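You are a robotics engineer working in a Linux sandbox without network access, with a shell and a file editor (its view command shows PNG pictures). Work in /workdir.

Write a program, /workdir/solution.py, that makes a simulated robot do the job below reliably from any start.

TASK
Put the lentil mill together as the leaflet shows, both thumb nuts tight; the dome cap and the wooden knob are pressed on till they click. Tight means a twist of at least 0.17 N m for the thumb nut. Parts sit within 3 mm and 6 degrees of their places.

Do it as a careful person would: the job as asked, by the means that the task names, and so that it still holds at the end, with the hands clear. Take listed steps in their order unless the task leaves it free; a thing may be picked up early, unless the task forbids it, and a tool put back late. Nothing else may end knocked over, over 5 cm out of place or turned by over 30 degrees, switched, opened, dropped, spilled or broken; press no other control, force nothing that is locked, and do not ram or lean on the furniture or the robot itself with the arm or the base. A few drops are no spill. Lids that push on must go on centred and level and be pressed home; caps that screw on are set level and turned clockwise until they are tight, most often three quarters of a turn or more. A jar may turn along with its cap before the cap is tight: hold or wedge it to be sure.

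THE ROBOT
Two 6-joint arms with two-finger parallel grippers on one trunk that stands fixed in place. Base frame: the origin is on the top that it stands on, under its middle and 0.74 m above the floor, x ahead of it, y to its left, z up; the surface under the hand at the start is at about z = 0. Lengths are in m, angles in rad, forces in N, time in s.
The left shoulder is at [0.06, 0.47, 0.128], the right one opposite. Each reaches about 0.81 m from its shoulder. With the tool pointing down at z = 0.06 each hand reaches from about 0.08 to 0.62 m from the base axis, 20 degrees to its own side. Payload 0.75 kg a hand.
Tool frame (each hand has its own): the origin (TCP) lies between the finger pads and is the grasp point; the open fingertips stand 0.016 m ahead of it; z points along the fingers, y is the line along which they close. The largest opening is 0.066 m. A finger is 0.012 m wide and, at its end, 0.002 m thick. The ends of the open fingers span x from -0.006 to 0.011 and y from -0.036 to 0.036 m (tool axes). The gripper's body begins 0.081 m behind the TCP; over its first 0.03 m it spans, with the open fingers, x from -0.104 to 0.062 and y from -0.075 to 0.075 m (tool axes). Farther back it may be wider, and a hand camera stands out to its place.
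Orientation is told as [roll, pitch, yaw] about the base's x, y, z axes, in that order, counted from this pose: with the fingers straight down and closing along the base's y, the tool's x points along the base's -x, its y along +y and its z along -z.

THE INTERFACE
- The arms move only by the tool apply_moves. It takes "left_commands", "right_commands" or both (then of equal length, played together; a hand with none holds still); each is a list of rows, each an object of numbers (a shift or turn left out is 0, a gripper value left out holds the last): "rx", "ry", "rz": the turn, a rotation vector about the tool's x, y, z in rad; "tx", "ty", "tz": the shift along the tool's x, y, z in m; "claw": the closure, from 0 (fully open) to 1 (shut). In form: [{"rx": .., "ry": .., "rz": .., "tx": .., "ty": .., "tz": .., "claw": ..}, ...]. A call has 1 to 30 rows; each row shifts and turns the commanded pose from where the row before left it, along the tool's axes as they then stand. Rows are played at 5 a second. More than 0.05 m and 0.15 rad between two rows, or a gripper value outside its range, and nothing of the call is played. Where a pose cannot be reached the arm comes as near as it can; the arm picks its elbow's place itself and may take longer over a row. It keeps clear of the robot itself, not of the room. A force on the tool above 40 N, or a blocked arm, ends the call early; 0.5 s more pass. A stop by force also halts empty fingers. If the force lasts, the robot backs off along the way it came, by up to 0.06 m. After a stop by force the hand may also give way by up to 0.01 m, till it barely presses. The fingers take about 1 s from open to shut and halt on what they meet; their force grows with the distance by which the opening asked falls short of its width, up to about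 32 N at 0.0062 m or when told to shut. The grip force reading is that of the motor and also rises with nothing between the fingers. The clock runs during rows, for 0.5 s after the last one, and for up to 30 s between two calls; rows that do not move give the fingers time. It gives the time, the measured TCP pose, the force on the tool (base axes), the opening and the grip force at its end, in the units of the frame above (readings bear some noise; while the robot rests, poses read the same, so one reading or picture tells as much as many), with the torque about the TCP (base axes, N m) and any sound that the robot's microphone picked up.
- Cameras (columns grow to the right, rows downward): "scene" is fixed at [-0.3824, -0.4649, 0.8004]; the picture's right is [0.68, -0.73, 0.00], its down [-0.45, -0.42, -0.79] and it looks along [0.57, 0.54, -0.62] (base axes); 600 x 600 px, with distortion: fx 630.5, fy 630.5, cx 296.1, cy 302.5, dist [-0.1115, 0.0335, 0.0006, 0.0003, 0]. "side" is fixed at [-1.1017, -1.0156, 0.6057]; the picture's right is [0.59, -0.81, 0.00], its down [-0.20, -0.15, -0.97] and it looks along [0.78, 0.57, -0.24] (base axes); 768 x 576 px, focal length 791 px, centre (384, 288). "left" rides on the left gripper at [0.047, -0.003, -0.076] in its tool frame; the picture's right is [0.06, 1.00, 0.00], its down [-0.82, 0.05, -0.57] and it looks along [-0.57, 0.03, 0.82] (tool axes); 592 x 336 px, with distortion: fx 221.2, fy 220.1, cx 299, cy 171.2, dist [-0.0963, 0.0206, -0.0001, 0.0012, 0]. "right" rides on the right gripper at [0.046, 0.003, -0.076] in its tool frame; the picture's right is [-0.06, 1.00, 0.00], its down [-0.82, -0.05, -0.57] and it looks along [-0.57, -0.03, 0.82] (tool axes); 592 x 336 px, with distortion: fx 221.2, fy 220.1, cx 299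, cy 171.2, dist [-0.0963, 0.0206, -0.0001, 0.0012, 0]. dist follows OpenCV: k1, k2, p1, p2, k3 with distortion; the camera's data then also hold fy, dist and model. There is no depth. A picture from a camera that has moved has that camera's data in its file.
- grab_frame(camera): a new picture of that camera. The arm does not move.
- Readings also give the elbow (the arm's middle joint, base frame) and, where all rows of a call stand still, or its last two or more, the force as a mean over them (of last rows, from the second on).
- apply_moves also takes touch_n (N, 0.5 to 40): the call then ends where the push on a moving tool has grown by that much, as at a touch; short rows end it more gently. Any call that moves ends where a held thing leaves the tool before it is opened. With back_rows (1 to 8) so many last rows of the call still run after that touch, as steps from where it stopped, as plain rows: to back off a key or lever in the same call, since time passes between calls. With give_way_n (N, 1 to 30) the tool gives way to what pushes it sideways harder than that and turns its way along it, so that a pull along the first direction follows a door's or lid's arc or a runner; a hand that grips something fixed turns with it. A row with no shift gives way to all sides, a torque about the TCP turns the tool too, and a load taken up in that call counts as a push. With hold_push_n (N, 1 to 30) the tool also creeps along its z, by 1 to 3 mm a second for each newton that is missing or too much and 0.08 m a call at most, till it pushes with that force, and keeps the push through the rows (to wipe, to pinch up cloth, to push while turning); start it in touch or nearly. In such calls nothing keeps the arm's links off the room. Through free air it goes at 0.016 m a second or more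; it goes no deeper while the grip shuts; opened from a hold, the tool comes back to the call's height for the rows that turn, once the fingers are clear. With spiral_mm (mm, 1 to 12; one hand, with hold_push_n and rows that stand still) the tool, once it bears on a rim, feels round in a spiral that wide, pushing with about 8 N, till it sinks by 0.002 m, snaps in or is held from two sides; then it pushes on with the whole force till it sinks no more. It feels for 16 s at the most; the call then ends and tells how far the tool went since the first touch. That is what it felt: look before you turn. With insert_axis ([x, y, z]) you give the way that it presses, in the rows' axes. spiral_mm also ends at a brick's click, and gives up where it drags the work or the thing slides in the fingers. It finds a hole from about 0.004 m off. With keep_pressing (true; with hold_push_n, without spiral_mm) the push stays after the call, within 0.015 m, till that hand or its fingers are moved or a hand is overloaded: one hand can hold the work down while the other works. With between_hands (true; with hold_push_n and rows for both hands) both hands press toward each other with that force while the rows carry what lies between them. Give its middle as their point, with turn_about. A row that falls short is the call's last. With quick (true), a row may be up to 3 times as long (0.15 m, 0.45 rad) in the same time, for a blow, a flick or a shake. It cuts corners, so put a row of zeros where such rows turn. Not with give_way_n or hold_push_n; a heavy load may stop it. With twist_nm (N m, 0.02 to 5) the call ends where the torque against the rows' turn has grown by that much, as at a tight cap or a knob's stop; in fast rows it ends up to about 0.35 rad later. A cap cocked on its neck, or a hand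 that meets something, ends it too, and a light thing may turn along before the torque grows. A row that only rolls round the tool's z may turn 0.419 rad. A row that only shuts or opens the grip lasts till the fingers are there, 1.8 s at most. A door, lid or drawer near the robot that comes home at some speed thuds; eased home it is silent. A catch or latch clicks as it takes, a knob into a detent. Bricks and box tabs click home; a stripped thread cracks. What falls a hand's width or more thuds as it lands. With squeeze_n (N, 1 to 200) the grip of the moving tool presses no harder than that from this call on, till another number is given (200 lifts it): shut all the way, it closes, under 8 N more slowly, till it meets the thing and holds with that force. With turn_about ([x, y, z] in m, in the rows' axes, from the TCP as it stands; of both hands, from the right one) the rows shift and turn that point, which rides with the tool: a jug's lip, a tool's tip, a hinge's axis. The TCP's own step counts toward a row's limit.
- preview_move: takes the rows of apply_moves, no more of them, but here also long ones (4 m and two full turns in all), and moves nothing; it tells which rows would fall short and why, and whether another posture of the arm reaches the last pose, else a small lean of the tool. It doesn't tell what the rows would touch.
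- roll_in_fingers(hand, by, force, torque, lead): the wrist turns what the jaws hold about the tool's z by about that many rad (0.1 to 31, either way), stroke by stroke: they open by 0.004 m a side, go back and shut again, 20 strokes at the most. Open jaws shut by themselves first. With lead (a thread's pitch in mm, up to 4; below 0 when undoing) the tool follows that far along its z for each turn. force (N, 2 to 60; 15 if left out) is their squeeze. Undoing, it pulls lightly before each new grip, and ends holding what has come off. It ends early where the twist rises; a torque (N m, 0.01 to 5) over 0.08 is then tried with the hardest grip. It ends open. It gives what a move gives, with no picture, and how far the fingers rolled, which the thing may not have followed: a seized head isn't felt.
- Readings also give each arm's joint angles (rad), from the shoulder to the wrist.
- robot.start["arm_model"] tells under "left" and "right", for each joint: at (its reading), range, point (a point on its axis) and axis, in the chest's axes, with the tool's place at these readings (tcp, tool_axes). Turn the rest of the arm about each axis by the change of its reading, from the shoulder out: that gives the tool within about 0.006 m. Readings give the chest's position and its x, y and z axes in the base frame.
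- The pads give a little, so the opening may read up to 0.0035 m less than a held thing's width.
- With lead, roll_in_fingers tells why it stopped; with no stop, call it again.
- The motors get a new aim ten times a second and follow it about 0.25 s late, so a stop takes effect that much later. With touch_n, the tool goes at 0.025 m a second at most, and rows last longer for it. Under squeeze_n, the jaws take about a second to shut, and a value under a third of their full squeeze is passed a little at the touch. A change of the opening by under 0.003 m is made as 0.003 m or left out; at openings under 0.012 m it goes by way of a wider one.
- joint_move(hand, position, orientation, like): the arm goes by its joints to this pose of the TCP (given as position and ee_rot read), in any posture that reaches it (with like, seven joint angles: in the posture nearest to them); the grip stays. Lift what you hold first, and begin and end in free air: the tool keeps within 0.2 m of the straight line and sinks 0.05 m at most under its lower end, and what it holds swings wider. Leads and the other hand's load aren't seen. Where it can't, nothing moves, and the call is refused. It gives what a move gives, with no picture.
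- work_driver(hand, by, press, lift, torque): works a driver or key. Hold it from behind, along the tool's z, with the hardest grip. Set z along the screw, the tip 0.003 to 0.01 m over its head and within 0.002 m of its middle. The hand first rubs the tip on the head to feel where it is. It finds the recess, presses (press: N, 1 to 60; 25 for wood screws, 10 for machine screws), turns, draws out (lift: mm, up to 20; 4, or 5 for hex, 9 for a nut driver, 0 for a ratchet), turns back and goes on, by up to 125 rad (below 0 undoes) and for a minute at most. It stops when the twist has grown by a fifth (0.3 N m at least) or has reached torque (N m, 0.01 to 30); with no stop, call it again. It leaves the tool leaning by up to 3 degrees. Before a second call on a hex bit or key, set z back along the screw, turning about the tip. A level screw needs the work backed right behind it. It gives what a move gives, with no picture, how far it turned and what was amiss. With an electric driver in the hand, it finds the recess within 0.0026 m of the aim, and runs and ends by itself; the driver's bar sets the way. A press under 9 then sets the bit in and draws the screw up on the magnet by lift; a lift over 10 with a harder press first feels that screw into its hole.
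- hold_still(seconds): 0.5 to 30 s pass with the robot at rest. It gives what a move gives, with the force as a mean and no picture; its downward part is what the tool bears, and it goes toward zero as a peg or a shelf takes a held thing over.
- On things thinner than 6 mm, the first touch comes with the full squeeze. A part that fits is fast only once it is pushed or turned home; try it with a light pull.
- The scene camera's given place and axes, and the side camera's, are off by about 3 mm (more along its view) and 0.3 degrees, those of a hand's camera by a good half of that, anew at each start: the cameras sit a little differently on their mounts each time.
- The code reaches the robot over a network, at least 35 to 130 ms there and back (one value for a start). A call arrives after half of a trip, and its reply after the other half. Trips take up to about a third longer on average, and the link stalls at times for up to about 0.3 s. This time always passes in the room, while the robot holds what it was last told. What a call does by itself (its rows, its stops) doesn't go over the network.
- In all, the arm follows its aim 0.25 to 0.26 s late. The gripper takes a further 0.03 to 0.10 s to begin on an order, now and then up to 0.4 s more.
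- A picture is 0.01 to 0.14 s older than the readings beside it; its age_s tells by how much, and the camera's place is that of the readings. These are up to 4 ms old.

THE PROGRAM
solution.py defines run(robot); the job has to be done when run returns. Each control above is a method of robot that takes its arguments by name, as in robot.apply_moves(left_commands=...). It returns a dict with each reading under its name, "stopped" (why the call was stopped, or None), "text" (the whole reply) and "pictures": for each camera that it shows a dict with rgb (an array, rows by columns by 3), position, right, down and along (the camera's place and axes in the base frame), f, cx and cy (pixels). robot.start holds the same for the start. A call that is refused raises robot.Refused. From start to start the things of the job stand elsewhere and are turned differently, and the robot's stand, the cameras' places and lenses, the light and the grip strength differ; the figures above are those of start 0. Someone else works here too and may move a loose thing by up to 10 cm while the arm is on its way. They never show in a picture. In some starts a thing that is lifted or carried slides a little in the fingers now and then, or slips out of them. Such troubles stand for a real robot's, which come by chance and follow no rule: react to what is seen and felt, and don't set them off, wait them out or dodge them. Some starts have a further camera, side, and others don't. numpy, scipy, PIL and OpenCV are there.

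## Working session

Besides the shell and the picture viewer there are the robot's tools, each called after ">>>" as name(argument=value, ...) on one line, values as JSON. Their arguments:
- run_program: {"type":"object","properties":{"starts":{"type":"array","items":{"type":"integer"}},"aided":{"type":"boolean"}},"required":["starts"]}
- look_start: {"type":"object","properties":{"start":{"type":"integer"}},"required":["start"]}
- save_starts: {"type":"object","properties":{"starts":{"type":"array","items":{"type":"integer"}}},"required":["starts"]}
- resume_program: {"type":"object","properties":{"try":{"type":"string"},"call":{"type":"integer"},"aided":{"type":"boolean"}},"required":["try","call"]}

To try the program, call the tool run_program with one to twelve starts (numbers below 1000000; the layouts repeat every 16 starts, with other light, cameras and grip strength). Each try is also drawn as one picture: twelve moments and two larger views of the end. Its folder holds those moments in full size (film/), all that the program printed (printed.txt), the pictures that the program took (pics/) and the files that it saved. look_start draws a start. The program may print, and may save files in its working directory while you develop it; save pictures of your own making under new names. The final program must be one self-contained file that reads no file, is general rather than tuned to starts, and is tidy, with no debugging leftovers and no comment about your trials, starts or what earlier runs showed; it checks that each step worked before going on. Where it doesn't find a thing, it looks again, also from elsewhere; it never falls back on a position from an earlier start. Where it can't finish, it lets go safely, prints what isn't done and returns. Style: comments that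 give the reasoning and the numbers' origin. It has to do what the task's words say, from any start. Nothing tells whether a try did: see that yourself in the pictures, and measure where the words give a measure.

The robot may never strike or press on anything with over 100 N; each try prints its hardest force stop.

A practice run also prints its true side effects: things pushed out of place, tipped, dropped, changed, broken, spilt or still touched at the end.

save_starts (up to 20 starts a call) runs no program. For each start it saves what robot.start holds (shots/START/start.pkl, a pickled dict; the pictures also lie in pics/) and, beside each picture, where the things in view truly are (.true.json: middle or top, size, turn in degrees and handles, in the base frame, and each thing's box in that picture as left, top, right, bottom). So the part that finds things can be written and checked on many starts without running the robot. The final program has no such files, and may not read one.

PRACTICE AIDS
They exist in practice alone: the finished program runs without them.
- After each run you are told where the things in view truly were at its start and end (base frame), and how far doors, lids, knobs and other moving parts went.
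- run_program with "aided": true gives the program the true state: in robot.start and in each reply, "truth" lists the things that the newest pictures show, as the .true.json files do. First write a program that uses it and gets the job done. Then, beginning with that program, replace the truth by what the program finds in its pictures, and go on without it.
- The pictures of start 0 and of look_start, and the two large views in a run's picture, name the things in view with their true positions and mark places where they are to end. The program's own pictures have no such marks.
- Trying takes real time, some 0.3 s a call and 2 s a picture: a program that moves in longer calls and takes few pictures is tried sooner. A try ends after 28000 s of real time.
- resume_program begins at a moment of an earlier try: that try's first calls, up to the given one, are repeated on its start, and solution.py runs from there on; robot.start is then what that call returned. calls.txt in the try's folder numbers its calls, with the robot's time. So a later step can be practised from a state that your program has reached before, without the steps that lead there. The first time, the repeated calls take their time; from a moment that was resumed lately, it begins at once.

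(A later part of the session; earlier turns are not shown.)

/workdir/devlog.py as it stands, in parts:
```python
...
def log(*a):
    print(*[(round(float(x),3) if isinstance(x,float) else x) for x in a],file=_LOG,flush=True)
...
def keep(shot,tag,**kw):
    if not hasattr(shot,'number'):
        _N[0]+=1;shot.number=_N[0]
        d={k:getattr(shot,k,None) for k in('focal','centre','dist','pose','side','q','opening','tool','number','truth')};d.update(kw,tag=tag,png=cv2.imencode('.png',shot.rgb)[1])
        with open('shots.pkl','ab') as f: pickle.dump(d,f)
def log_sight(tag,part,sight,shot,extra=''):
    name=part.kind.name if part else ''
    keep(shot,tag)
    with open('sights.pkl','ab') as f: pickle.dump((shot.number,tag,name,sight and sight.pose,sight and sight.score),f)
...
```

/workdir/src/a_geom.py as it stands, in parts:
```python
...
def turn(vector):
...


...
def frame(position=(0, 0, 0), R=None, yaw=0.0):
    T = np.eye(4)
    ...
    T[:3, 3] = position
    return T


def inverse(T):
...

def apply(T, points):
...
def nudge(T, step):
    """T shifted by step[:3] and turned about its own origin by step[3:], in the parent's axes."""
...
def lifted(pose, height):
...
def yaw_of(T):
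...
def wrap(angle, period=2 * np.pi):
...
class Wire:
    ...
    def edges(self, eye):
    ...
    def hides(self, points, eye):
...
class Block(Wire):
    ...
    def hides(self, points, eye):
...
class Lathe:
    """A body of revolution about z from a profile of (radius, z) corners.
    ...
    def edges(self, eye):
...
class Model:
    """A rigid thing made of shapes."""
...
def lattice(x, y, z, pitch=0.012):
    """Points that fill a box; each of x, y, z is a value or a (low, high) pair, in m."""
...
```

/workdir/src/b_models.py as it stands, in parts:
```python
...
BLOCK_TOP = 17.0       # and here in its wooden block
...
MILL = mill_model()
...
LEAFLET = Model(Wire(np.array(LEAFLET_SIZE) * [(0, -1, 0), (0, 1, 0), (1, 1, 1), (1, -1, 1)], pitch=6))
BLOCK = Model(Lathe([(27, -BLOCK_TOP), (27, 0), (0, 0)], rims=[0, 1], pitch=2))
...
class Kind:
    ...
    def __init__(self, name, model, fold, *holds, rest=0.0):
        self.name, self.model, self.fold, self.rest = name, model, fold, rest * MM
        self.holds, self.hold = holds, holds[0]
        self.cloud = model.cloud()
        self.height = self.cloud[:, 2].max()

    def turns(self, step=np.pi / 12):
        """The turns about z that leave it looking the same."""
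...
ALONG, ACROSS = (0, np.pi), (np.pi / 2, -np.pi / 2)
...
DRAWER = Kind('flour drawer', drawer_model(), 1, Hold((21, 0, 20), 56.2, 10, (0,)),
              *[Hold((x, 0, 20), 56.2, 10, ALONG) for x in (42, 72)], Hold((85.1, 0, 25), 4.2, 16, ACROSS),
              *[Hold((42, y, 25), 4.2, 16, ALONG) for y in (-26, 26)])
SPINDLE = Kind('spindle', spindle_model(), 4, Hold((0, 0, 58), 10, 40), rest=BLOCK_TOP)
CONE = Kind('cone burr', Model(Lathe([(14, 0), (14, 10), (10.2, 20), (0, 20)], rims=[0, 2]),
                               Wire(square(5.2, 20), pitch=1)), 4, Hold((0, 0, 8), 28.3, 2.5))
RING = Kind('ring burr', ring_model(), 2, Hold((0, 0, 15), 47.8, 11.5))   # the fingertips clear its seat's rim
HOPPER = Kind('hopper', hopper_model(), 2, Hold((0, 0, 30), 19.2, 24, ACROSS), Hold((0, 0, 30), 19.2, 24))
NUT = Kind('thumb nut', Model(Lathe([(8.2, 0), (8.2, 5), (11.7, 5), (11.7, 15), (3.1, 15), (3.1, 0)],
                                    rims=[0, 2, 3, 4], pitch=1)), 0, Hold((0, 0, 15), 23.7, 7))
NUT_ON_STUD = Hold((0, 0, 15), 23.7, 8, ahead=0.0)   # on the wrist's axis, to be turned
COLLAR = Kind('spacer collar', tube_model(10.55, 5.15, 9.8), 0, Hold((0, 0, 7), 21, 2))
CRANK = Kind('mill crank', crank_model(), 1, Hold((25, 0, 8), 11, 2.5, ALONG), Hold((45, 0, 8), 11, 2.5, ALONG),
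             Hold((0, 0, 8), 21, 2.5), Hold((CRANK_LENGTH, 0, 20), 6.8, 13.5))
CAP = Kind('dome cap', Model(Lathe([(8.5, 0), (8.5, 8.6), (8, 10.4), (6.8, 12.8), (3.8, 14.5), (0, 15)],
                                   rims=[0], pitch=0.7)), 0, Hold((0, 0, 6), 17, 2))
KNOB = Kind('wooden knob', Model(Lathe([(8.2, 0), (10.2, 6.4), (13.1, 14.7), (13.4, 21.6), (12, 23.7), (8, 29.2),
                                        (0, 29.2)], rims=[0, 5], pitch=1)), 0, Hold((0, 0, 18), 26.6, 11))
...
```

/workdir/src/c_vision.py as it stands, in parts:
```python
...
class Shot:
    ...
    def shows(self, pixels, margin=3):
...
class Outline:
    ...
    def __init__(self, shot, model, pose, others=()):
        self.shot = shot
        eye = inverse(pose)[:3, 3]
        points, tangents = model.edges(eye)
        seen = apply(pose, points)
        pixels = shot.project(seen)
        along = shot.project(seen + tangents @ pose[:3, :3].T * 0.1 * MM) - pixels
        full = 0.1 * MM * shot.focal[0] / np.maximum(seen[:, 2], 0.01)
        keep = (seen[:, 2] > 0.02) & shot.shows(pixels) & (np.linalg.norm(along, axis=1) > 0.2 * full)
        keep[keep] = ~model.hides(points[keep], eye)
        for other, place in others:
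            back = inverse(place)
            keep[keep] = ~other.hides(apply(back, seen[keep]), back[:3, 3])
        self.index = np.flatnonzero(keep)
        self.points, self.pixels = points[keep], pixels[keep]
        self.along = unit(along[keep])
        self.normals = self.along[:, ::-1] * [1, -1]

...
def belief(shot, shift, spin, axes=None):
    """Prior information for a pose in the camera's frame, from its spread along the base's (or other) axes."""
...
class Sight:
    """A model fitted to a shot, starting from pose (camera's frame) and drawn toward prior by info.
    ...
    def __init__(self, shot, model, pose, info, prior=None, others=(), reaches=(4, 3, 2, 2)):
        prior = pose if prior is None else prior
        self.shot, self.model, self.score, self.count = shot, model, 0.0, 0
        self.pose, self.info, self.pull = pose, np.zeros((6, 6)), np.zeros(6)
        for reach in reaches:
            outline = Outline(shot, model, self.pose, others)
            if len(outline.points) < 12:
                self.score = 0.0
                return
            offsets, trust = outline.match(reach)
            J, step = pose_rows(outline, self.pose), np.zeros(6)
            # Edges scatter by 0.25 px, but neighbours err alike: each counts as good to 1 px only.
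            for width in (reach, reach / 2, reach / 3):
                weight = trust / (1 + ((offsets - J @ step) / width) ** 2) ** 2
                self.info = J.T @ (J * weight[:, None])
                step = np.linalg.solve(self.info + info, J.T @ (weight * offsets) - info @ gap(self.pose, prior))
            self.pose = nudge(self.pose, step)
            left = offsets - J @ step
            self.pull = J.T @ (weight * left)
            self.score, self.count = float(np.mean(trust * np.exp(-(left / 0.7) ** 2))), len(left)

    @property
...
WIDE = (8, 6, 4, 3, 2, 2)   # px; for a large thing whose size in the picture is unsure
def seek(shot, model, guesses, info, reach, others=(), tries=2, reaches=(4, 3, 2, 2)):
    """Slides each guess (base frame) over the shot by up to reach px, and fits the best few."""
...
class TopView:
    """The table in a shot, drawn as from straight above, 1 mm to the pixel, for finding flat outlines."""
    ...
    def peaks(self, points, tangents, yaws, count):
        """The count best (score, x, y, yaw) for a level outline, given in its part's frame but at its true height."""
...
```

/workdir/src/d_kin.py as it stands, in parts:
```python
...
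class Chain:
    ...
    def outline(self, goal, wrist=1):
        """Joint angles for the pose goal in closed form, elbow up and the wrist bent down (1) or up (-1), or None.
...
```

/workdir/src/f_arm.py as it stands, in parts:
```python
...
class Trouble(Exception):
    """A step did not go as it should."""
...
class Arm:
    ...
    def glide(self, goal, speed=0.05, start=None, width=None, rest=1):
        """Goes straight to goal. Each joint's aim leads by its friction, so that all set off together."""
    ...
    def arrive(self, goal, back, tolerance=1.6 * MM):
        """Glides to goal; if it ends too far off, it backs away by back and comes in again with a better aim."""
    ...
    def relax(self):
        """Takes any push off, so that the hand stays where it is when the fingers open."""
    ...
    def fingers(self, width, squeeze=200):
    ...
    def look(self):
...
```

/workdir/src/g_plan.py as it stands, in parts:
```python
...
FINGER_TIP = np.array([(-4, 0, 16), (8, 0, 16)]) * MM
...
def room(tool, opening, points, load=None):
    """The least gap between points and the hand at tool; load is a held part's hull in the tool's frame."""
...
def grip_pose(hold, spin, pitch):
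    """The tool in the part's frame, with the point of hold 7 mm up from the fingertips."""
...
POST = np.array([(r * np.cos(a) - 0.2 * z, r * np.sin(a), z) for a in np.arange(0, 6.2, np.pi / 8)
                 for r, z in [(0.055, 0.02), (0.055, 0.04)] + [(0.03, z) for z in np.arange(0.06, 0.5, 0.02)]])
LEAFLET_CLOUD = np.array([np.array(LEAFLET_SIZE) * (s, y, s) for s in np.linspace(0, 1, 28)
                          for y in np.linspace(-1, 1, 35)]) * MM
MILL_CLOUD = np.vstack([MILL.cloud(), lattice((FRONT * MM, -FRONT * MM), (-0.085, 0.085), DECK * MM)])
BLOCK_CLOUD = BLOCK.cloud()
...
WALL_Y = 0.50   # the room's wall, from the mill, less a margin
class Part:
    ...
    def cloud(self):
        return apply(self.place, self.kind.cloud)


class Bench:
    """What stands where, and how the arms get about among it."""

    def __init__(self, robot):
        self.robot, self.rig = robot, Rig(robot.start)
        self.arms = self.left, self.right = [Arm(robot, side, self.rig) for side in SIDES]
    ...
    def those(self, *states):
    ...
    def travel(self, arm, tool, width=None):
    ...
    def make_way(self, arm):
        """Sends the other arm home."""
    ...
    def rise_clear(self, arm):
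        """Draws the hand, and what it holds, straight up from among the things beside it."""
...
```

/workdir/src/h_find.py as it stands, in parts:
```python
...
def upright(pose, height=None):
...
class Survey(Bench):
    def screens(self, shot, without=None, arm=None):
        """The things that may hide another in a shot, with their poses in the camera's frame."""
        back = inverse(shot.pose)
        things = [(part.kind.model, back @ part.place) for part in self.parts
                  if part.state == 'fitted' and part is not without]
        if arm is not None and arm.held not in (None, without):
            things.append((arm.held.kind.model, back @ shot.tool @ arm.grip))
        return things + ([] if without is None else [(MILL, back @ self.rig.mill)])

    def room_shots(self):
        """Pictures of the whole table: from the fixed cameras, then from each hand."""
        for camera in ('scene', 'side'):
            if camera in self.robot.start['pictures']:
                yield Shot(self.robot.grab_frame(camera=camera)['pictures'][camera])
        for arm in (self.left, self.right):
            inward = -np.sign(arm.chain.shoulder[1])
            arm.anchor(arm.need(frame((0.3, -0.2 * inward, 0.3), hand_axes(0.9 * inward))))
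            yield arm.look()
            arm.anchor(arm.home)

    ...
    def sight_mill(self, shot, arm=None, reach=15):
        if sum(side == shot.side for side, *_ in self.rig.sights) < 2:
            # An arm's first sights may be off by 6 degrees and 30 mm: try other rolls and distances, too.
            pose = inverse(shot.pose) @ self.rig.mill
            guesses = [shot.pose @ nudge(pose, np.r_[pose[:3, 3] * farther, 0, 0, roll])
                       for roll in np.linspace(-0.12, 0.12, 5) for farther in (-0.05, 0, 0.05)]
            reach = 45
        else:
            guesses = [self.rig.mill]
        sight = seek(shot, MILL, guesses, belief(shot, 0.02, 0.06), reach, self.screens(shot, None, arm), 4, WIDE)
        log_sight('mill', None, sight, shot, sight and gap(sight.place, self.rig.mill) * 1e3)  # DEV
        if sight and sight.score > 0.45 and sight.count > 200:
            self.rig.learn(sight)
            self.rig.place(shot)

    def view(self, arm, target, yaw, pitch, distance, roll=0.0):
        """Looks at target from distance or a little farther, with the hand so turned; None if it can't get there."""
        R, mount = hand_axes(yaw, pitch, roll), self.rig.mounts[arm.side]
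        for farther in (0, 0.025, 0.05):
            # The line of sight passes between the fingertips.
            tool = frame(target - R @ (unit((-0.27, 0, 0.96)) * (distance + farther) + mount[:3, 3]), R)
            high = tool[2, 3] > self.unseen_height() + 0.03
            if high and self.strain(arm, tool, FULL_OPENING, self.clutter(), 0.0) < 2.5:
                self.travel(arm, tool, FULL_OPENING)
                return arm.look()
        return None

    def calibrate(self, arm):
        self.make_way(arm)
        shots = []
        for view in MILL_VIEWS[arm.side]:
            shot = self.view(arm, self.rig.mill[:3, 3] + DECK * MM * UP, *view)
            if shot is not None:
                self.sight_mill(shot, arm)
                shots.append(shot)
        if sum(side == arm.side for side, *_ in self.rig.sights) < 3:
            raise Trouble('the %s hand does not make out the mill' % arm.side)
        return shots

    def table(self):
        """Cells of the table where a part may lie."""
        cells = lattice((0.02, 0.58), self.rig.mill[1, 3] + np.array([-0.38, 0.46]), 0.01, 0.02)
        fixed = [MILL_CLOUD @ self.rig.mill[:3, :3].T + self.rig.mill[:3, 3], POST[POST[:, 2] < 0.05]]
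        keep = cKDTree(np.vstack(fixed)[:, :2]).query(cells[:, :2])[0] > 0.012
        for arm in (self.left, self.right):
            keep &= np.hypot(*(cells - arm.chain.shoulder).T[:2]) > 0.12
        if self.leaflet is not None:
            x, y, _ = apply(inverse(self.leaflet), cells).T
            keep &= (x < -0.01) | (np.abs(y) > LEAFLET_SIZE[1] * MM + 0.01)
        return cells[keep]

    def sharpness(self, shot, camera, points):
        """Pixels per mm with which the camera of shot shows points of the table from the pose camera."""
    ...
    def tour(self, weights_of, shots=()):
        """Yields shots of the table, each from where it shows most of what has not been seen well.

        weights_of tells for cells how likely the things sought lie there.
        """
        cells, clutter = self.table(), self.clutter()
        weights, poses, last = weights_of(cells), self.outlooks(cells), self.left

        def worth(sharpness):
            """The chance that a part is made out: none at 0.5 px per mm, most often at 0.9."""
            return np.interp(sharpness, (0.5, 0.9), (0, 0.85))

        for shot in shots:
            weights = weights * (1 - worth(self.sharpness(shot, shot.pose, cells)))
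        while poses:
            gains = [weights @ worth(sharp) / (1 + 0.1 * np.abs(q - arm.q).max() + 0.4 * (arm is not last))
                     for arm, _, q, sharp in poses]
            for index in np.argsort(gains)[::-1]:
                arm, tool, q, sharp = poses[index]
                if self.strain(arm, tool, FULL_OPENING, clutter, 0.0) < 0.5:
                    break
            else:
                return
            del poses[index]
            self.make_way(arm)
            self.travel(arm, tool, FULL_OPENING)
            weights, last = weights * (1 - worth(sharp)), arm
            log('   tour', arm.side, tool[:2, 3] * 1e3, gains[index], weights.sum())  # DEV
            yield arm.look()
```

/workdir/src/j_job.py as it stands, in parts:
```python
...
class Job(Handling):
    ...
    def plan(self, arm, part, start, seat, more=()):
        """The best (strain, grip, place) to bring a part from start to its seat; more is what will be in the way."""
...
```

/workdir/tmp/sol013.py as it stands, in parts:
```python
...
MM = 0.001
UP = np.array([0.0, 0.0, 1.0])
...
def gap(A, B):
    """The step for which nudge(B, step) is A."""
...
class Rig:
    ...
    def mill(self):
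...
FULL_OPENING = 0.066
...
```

```bash
cd /workdir && sed -i 's/0, Hold((0, 0, 15), 23.7, 7))/0, Hold((0, 0, 15), 23.7, 7, ahead=1.0))/' src/b_models.py && python3 - <<'E'
s=open('src/h_find.py').read()
s=s.replace('''        things = [(part.kind.model, back @ part.place) for part in self.parts
                  if part.state == 'fitted' and part is not without]
        if arm is not None and arm.held not in (None, without):
            things.append((arm.held.kind.model, back @ shot.tool @ arm.grip))
        return things + ([] if without is None else [(MILL, back @ self.rig.mill)])
''','''        things = [(part.kind.model, back @ part.place) for part in self.those('perched', 'fitted') if part is not without]
        if arm is not None and arm.held not in (None, without):
            things.append((arm.held.kind.model, back @ shot.tool @ arm.grip))
        return things + ([] if without is MILL else [(MILL, back @ self.rig.mill)])
''')
s=s.replace('''        """The things that may hide another in a shot, with their poses in the camera's frame."""''','''        """What may hide the thing without (a part, or MILL) in a shot, with poses in the camera's frame."""''')
s=s.replace("self.screens(shot, None, arm), 4, WIDE)","self.screens(shot, MILL, arm), 4, WIDE)")
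s=s.replace("        for arm in (self.left, self.right):\n","        for arm in self.arms:\n")
s=s.replace('''            if high and self.strain(arm, tool, FULL_OPENING, self.clutter(), 0.0) < 2.5:
''','''            if high and self.strain(arm, tool, FULL_OPENING, self.clutter(), 0.0) < 2.5:
                self.make_way(arm)
''')
s=s.replace('''    def calibrate(self, arm):
        self.make_way(arm)
''','''    def calibrate(self, arm):
''')
s=s.replace('''    def table(self):''','''    def refine_leaflet(self, shots):
        """From afar the leaflet's distance is unsure by 20 mm; the hands' shots show it from close by."""
        sights = [seek(shot, LEAFLET, [self.leaflet], belief(shot, (0.02, 0.01, 0.001), (0.002, 0.002, 0.03)), 16,
                       self.screens(shot), 1, WIDE) for shot in shots]
        steps = [gap(sight.place, self.leaflet) for sight in sights if sight and sight.score > 0.55 and sight.count > 50]
        log('leaflet', len(steps), np.array(steps).reshape(-1, 6)[:, 0] * 1e3)  # DEV
        if len(steps) > 2:
            self.leaflet = upright(nudge(self.leaflet, np.median(steps, axis=0)), 0.0)

    def table(self):''')
s=s.replace('''        cells, clutter = self.table(), self.clutter()
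''','''        cells = self.table()
''')
s=s.replace('''        while poses:
            gains''','''        while poses:
            clutter = self.clutter()
            gains''')
s+='''

def rings(z, *radii):
    shape = Lathe([(radius, z) for radius in radii], pitch=1)
    return shape.points, shape.tangents


def level_edges(kind, z, middle):
    """The edges of a part at height z, about the point middle on its x axis."""
    points, tangents = kind.model.edges(9 * UP)
    level = (np.abs(points[:, 2] - z * MM) < 0.2 * MM) & (np.hypot(*tangents.T[:2]) > 0.9)
    return points[level] - (middle * MM, 0, 0), tangents[level]


def half_turn(count):
    return np.arange(count) * np.pi / count


def standing(kind, yaws=(0.0,), middle=0.0):
    return [frame(kind.rest * UP, yaw=yaw) @ frame((-middle * MM, 0, 0)) for yaw in yaws]


# The outline by which a part shows from above, the yaws at which to try it, and the poses that it may stand for.
Sign = namedtuple('Sign', 'kind outline yaws poses')
SIGNS = [Sign(DRAWER, level_edges(DRAWER, 31.8, 41), half_turn(36), standing(DRAWER, ALONG, 41)),
         Sign(CRANK, level_edges(CRANK, 11.5, 32), half_turn(36), standing(CRANK, ALONG, 32)),
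         Sign(SPINDLE, rings(BLOCK_TOP, 27), [0], standing(SPINDLE, half_turn(4) / 2)),
         Sign(CONE, rings(20, 10.2, 5.6), [0], standing(CONE, half_turn(6) / 2)),
         Sign(RING, rings(19.9, 23.9, 18.9), [0], standing(RING, half_turn(12))),
         Sign(HOPPER, rings(36, 36.1, 33.9, 9.6, 5.4), [0], standing(HOPPER, half_turn(36))),
         Sign(NUT, rings(15, 11.7, 3.1), [0], standing(NUT)),
         Sign(COLLAR, rings(9.8, 10.55, 5.15), [0], standing(COLLAR)),
         Sign(CAP, rings(7, 8.5), [0], standing(CAP)),
         Sign(KNOB, rings(21, 13.4), [0], standing(KNOB))]
LARGE = (DRAWER, SPINDLE, RING, HOPPER, CRANK)   # their details may pass for the small round parts
SPINDLE_IN_BLOCK = Model(*SPINDLE.model.shapes, *BLOCK.shapes)


class Lead:
    """A place where a part of some kind may lie. Each shot that shows it votes with a sight's score."""

    def __init__(self, kind, place, sign=None, spot=None, peak=0.0):
        self.kind, self.place, self.sign, self.spot, self.peak = kind, place, sign, spot, peak
        self.votes, self.inspected = {}, False

    @property
    def weight(self):
        return sum(weight for weight, _ in self.votes.values())

    @property
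    def score(self):
        return sum(weight * score for weight, score in self.votes.values()) / (self.weight + 1e-9)


class Finder(Survey):

    def sight_on_table(self, shot, kind, guesses, spread, reach):
        """Fits a part that lies on the table, within reach px of one of guesses."""
        model = SPINDLE_IN_BLOCK if kind is SPINDLE else kind.model
        return seek(shot, model, guesses, belief(shot, (spread, spread, 0.0012), (0.004, 0.004, 0.2)), reach,
                    self.screens(shot), min(4, len(guesses)))

    def blockers(self):
        """Clouds of the things that hide the table."""
        clouds = [np.vstack([apply(self.rig.mill, MILL_CLOUD)] + [p.cloud for p in self.those('perched', 'fitted')]), POST]
        clouds += [arm.chain.shoulder * (1, 1, 0) + lattice((-0.1, 0.1), (-0.1, 0.1), (0, 0.07), 0.2) for arm in self.arms]
        if self.leaflet is not None:
            clouds.append(apply(self.leaflet, np.vstack([LEAFLET_CLOUD, LEAFLET_CLOUD * (1, 1, 0)])))
        return clouds

    def collect(self, shot, leads, kinds):
        """Adds a lead for each outline that stands out in a shot; wood grain scores under 0.45."""
        y = self.rig.mill[1, 3]
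        view = TopView(shot, ((0.0, y - 0.43), (0.64, y + WALL_Y)), self.blockers())
        for sign in SIGNS:
            for peak, *spot, yaw in view.peaks(*sign.outline, sign.yaws, 3) if sign.kind in kinds else ():
                spot = np.r_[spot, 0]
                rivals = [lead.peak for lead in leads if lead.sign is sign and np.linalg.norm(lead.spot - spot) < 0.006]
                if peak > max([0.45] + rivals):
                    guesses = [frame(spot, yaw=yaw) @ pose for pose in sign.poses]
                    sight = self.sight_on_table(shot, sign.kind, guesses, 0.004, 3)
                    if sight and sight.score > 0.25:
                        leads.append(Lead(sign.kind, upright(sight.place, sign.kind.rest), sign, spot, peak))

    def rate(self, lead, shots):
        """Lets the shots vote, each by its sharpness there and by the share of the part that it shows."""
        middle = apply(lead.place, lead.kind.cloud).mean(0, keepdims=True) * (1, 1, 0.5)
        for shot in shots:
            if shot not in lead.votes:
                sharp = self.sharpness(shot, shot.pose, middle)[0]
                sight = sharp > 0.55 and self.sight_on_table(shot, lead.kind, [lead.place], 0.004, 3)
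                lead.votes[shot] = ((sharp - 0.5) * sight.share, sight.score) if sight else (0.0, 0.0)
                if sight and sight.score > 0.4 and lead.votes[shot] == max(lead.votes.values()):
                    lead.place = upright(sight.place, lead.kind.rest)

    def choose(self, leads, parts):
        """Gives each of parts the best lead of its kind that lies clear of better ones; returns those leads."""
        chosen, taken = [], [np.ones((1, 2))]
        if self.block is not None and self.part(SPINDLE) not in parts:
            taken.append(apply(self.block, np.vstack([BLOCK_CLOUD, 0.5 * BLOCK_CLOUD]))[:, :2])
        for part in parts:
            part.state = 'missing'
        for lead in sorted(leads, key=lambda lead: -lead.score - 0.3 * (lead.kind in LARGE)):
            part = next((part for part in parts if part.kind is lead.kind and part.state == 'missing'), None)
            if part and lead.score > (0.4 if lead.kind in LARGE or lead.inspected else 0.33):
                cloud = apply(lead.place, lead.kind.cloud)
                if cKDTree(np.vstack(taken)).query(np.vstack([cloud, cloud.mean(0)])[:, :2])[0].min() > 0.002:
                    part.place, part.state = lead.place, 'loose'
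                    chosen.append(lead)
                    taken.append(cloud[:, :2])
                    if lead.kind is SPINDLE:
                        self.block = lead.place
                        taken.append(apply(self.block, BLOCK_CLOUD)[:, :2])
        return chosen

    def close_look(self, target):
        """A shot of target from near, by whichever hand and heading can get there, or None."""
        for pitch in (0.0, -0.4):
            for arm in sorted(self.arms, key=lambda arm: np.linalg.norm(arm.chain.shoulder - target)):
                x, y, _ = target - arm.chain.shoulder
                for yaw in np.arctan2(y, x) + np.array([0, 0.8, -0.8, 1.6, -1.6, 2.4, -2.4]):
                    shot = self.view(arm, target, yaw, pitch, 0.15)
                    if shot is not None:
                        return shot
        return None

    def search(self, shots=()):
        """Finds the missing parts, most likely near where they last were; also notes others that have moved."""
        parts, shots = self.those('missing', 'loose'), list(shots)
        lasts = [part.place[:2, 3] for part in self.those('missing') if part.place is not None]
        leads = [Lead(part.kind, part.place) for part in self.those('loose')]
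        for lead in leads:
            lead.votes[None] = (0.4, 0.7)   # as from one good shot
        for shot in shots:
            self.collect(shot, leads, [part.kind for part in parts])

        def weights_of(cells):
            return 0.01 + sum(np.exp(-(np.linalg.norm(cells[:, :2] - last, axis=1) / 0.09) ** 2) for last in lasts) + 0 * cells[:, 0]

        tour = self.tour(weights_of, tuple(shots))
        for _ in range(30):
            for lead in leads:
                self.rate(lead, shots)
            chosen = self.choose(leads, parts)
            doubts = [lead for lead in chosen if (lead.score < 0.5 or lead.weight < 0.3) and not lead.inspected]
            log('   search', len(shots), [p.kind.name for p in self.those('missing')], [(d.kind.name, round(d.score, 2), round(d.weight, 2)) for d in doubts])  # DEV
            if len(chosen) < len(parts):
                shot = next(tour, None)
            elif doubts:
                doubts[0].inspected = True
                shot = self.close_look(apply(doubts[0].place, doubts[0].kind.cloud).mean(0))
            else:
                log_found(chosen, shots)  # DEV
                return
            if shot is not None:
                keep(shot, 'tour')  # DEV
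                shots.append(shot)
                self.collect(shot, leads, [part.kind for part in parts])
        if self.those('missing'):
            raise Trouble('the %s is not to be found' % self.those('missing')[0].kind.name)
'''
open('src/h_find.py','w').write(s)

s=open('src/c_vision.py').read()
s=s.replace('''        keep = (seen[:, 2] > 0.02) & shot.shows(pixels) & (np.linalg.norm(along, axis=1) > 0.2 * full)
        keep[keep] = ~model.hides(points[keep], eye)
''','''        keep = (seen[:, 2] > 0.02) & (np.linalg.norm(along, axis=1) > 0.2 * full)
        shown = shot.shows(pixels)
        self.share = shown[keep].sum() / max(1, keep.sum())   # of the model, in the picture and clear of the fingers
        keep &= shown
        keep[keep] = ~model.hides(points[keep], eye)
''')
s=s.replace("        self.index = np.flatnonzero(keep)\n","")
s=s.replace("        self.shot, self.model, self.score, self.count = shot, model, 0.0, 0\n        self.pose, self.info, self.pull = pose, np.zeros((6, 6)), np.zeros(6)\n","        self.shot, self.pose, self.info = shot, pose, np.zeros((6, 6))\n        self.score, self.count, self.share = 0.0, 0, 0.0\n")
s=s.replace("            self.pull = J.T @ (weight * left)\n","")
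s=s.replace("            self.score, self.count = float(np.mean(trust * np.exp(-(left / 0.7) ** 2))), len(left)\n","            self.score = float(np.mean(trust * np.exp(-(left / 0.7) ** 2)))\n            self.count, self.share = len(left), outline.share\n")
open('src/c_vision.py','w').write(s)
E
cat > src/i_hand.py <<'E'


# ----------------------------------------------------------------------------
# Taking a part, and putting it down
# ----------------------------------------------------------------------------

# A way to carry a part: the hand takes it by hold with the tool at grip (part's frame) and brings it to place.
Plan = namedtuple('Plan', 'strain arm hold grip place')
NO_PLAN = Plan(np.inf, None, None, None, None)
LEAN_COST = 3.0   # strain per rad of the hand's lean


def easiest(*plans):
    return min(plans, key=lambda plan: plan.strain)


def headroom(kind, grip):
    """How far above its grip the hand waits: the fingertips 15 mm over the part."""
    return kind.height - apply(grip, FINGER_TIP)[:, 2].min() + 0.015


class Handling(Finder):
    """Picking up and setting down, each checked by eye and by the fingers' opening."""

    def take_strain(self, arm, part, place, hold, grip, clutter):
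        # Across the drawer the jaws have only 5 mm to spare, which can't be helped.
        points = np.vstack([clutter, apply(place, part.kind.cloud)]) if hold.width < 0.05 else clutter
        return self.strain(arm, place @ grip, hold.jaws, points, headroom(part.kind, grip))

    def best_grip(self, arm, part, start, hold, pitches, end, turns, end_strain, clutter, known):
        """The easiest plan to carry a part from start to end, there turned by one of turns.

        known keeps the strains at the start from call to call.
        """
        best = NO_PLAN
        for pitch in pitches:
            if best.strain < LEAN_COST * abs(pitch) + 0.2:
                break
            at_end = {}
            for spin in hold.spins:
                key = arm, hold, pitch, spin
                if key not in known:
                    grip = grip_pose(hold, spin, pitch)
                    known[key] = LEAN_COST * abs(pitch) + self.take_strain(arm, part, start, hold, grip, clutter), grip
                strain, grip = known[key]
                for t in turns if strain < best.strain else ():
                    # For a round part only the hand's heading matters at the end.
                    key, place = (round(wrap(spin + t + 1e-6), 3), spin * bool(part.kind.fold)), end @ frame(yaw=t)
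                    if key not in at_end:
                        at_end[key] = end_strain(arm, part, place, hold, grip, clutter)
                    best = easiest(best, Plan(strain + at_end[key], arm, hold, grip, place))
        return best

    def lane(self):
        """The table that the drawer and the fingers on its sides pass over."""
        return apply(self.rig.mill, lattice((-0.175, -0.062), (-0.042, 0.042), 0.0, 0.006))

    def spots(self, part):
        """Free places on the table, those nearest to the middle between the arms first."""
        keep_lane = part.kind is not DRAWER and self.part(DRAWER).state != 'fitted'
        clutter = self.clutter(part, [self.lane()] if keep_lane else [])
        tree = cKDTree(clutter[clutter[:, 2] < 0.13, :2])
        places = lattice((0.14, 0.46), (-0.12, 0.42), 0.0, 0.02)
        spare = tree.query(places[:, :2])[0] - np.hypot(*(part.kind.cloud - part.kind.middle).T[:2]).max()
        cost = np.linalg.norm(places - (0.22, 0.04, 0), axis=1) - 2 * np.minimum(spare, 0.05)
        spots = []
        for index in np.argsort(cost):
            if spare[index] > 0.012 and all(np.linalg.norm(places[index] - spot) > 0.035 for spot in spots):
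                spots.append(places[index])
        return spots

    def sight_loose(self, shot, part, reach):
        """Where a part on the table is, within reach px of where it was thought to be; None if it isn't there."""
        kind = part.kind
        turns = half_turn(8) / 2 if kind.fold == 4 else half_turn(12) if kind is RING else (0, -0.15, 0.15)
        guesses = [upright(part.place, kind.rest) @ frame(yaw=t) for t in (turns if kind.fold else (0,))]
        sight = self.sight_on_table(shot, kind, guesses, 0.02, reach)
        log_sight('loose', part, sight, shot)  # DEV
        return part.alike(sight.place) if sight and sight.score > 0.36 else None

    def sight_held(self, shot, arm, first=False):
        """Corrects the held part's pose in the hand."""
        mount, model, others = self.rig.mount(arm.side), arm.held.kind.model, self.screens(shot, arm.held)
        spread = ((0.0012, 0.0006, 0.001), (0.005, 0.005, 0.1)) if first else ((0.001, 0.0005, 0.0005), (0.005, 0.008, 0.03))
        sight = Sight(shot, model, inverse(mount) @ arm.grip, belief(shot, *spread, mount[:3, :3]), others=others)
        # It may also have slid down in the fingers, or turned between them. Such a looser fit
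        # scores up to 0.11 better by chance alone, and 0.3 or more when the part has moved.
        pads = frame((0.002, 0, 0.009))
        guesses = [shot.tool @ frame((0, 0, slide)) @ pads @ frame(R=turn((0, t, 0))) @ inverse(pads) @ arm.grip
                   for slide in (-0.004, 0, 0.004, 0.008) for t in (0, -0.12, 0.12, -0.24, 0.24)]
        slid = seek(shot, model, guesses, belief(shot, (0.003, 0.0005, 0.003), (0.005, 0.1, 0.03), mount[:3, :3]),
                    5, others, 5)
        if slid and slid.score > sight.score + 0.13:
            log('   SLID', sight.score)  # DEV
            sight = slid
        log_sight('held', arm.held, sight, shot, gap(mount @ sight.pose, arm.grip) * 1e3)  # DEV
        if sight.score > 0.3:
            arm.grip = mount @ sight.pose

    def grasp(self, arm, part, hold, grip):
        """From just above a part, brings the tool to grip (part's frame) and closes the fingers."""
        tool = upright(part.place) @ grip
        arm.arrive(tool, 0.005 * UP)
        arm.fingers(0.0)
        log('   opening', arm.opening * 1e3, hold.width * 1e3, arm.reply[arm.side + '_finger_force'])  # DEV
        # The pads give by up to 3.5 mm.
        if not max(0.001, hold.width - 0.005) < arm.opening < hold.width + 0.003:
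            arm.fingers(hold.jaws)
            raise Trouble('the fingers did not close on the %s' % part.kind.name)
        # The fingers have centred it; it still stands where it did, which tells its height and its lean.
        shot = arm.look()
        arm.held, arm.hold, arm.grip, part.state = part, hold, inverse(shot.tool) @ part.place, 'held'
        arm.grip[:3, 3] -= (0, apply(arm.grip, hold.point)[1], 0)
        self.sight_held(shot, arm, first=True)

    def take(self, part, plan):
        """Picks up a loose part. Returns False, with the part's place corrected, if it lies otherwise than planned."""
        arm, planned, rise = plan.arm, part.place, headroom(part.kind, plan.grip)
        self.make_way(arm)
        self.travel(arm, lifted(planned @ plan.grip, rise), plan.hold.jaws)
        for reach in (24, 8):
            place = self.sight_loose(arm.look(), part, reach)
            if place is None:
                part.state = 'missing'
                raise Trouble('the %s is not where it was' % part.kind.name)
            part.place = place
            if part.kind is SPINDLE:
                self.block = upright(place)
            if np.hypot(*gap(place, planned)[:2]) > 0.012 or abs(gap(place, planned)[5]) > 0.15:
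                return False
            over = lifted(place @ plan.grip, rise)
            if np.hypot(*gap(over, arm.pose)[:2]) < 0.004 and abs(gap(over, arm.pose)[5]) < 0.05:
                break
            arm.glide(over, rest=2)
        self.grasp(arm, part, plan.hold, plan.grip)
        arm.glide(lifted(arm.pose, 0.03), rest=0)
        return True

    def let_go(self, arm, state, play=0.008):
        """Opens the fingers a little and draws the hand straight up."""
        part = arm.held
        part.place = arm.pose @ arm.grip
        arm.relax()
        arm.fingers(min(FULL_OPENING, arm.hold.width + play))
        arm.held, part.state = None, state
        self.rise_clear(arm)

    def set_down(self, arm, place):
        """Stands the held part on the table."""
        part = arm.held
        self.travel(arm, lifted(place, 0.025) @ inverse(arm.grip))
        self.sight_held(arm.look(), arm)
        arm.glide(lifted(place, -0.002) @ inverse(arm.grip), speed=0.03)
        log('   set down', gap(place, arm.pose @ arm.grip) * 1e3)  # DEV
        self.let_go(arm, 'loose', play=0.012)
        part.place = upright(part.place, 0.0)

    def put_aside(self, arm):
        """Sets the held part down wherever there is room."""
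        part, grip, clutter = arm.held, inverse(arm.grip), self.clutter()
        places = [frame(spot, yaw=yaw) @ frame(-part.kind.middle) for spot in self.spots(part)[:12]
                  for yaw in 2 * half_turn(12)]
        self.set_down(arm, min(places, key=lambda place: self.take_strain(arm, part, place, arm.hold, grip, clutter)))
E
python3 - <<'E'
s=open('/workdir/src/b_models.py').read()
s=s.replace("        self.height = self.cloud[:, 2].max()\n","        self.height = self.cloud[:, 2].max()\n        self.middle = (self.cloud.min(0) + self.cloud.max(0)) / 2 * (1, 1, 0)   # of its footprint\n")
open('/workdir/src/b_models.py','w').write(s)
s=open('/workdir/src/g_plan.py').read()
s=s.replace('''        return apply(self.place, self.kind.cloud)

''','''        return apply(self.place, self.kind.cloud)

    def alike(self, place):
        """Of the poses that look like place, the one that is headed most like the part's own."""
        turned = yaw_of(inverse(place) @ self.place)
        return place @ frame(yaw=turned - wrap(turned, 2 * np.pi / self.kind.fold) if self.kind.fold else turned)

''',1)
open('/workdir/src/g_plan.py','w').write(s)
E
```

```text
(no output)
```

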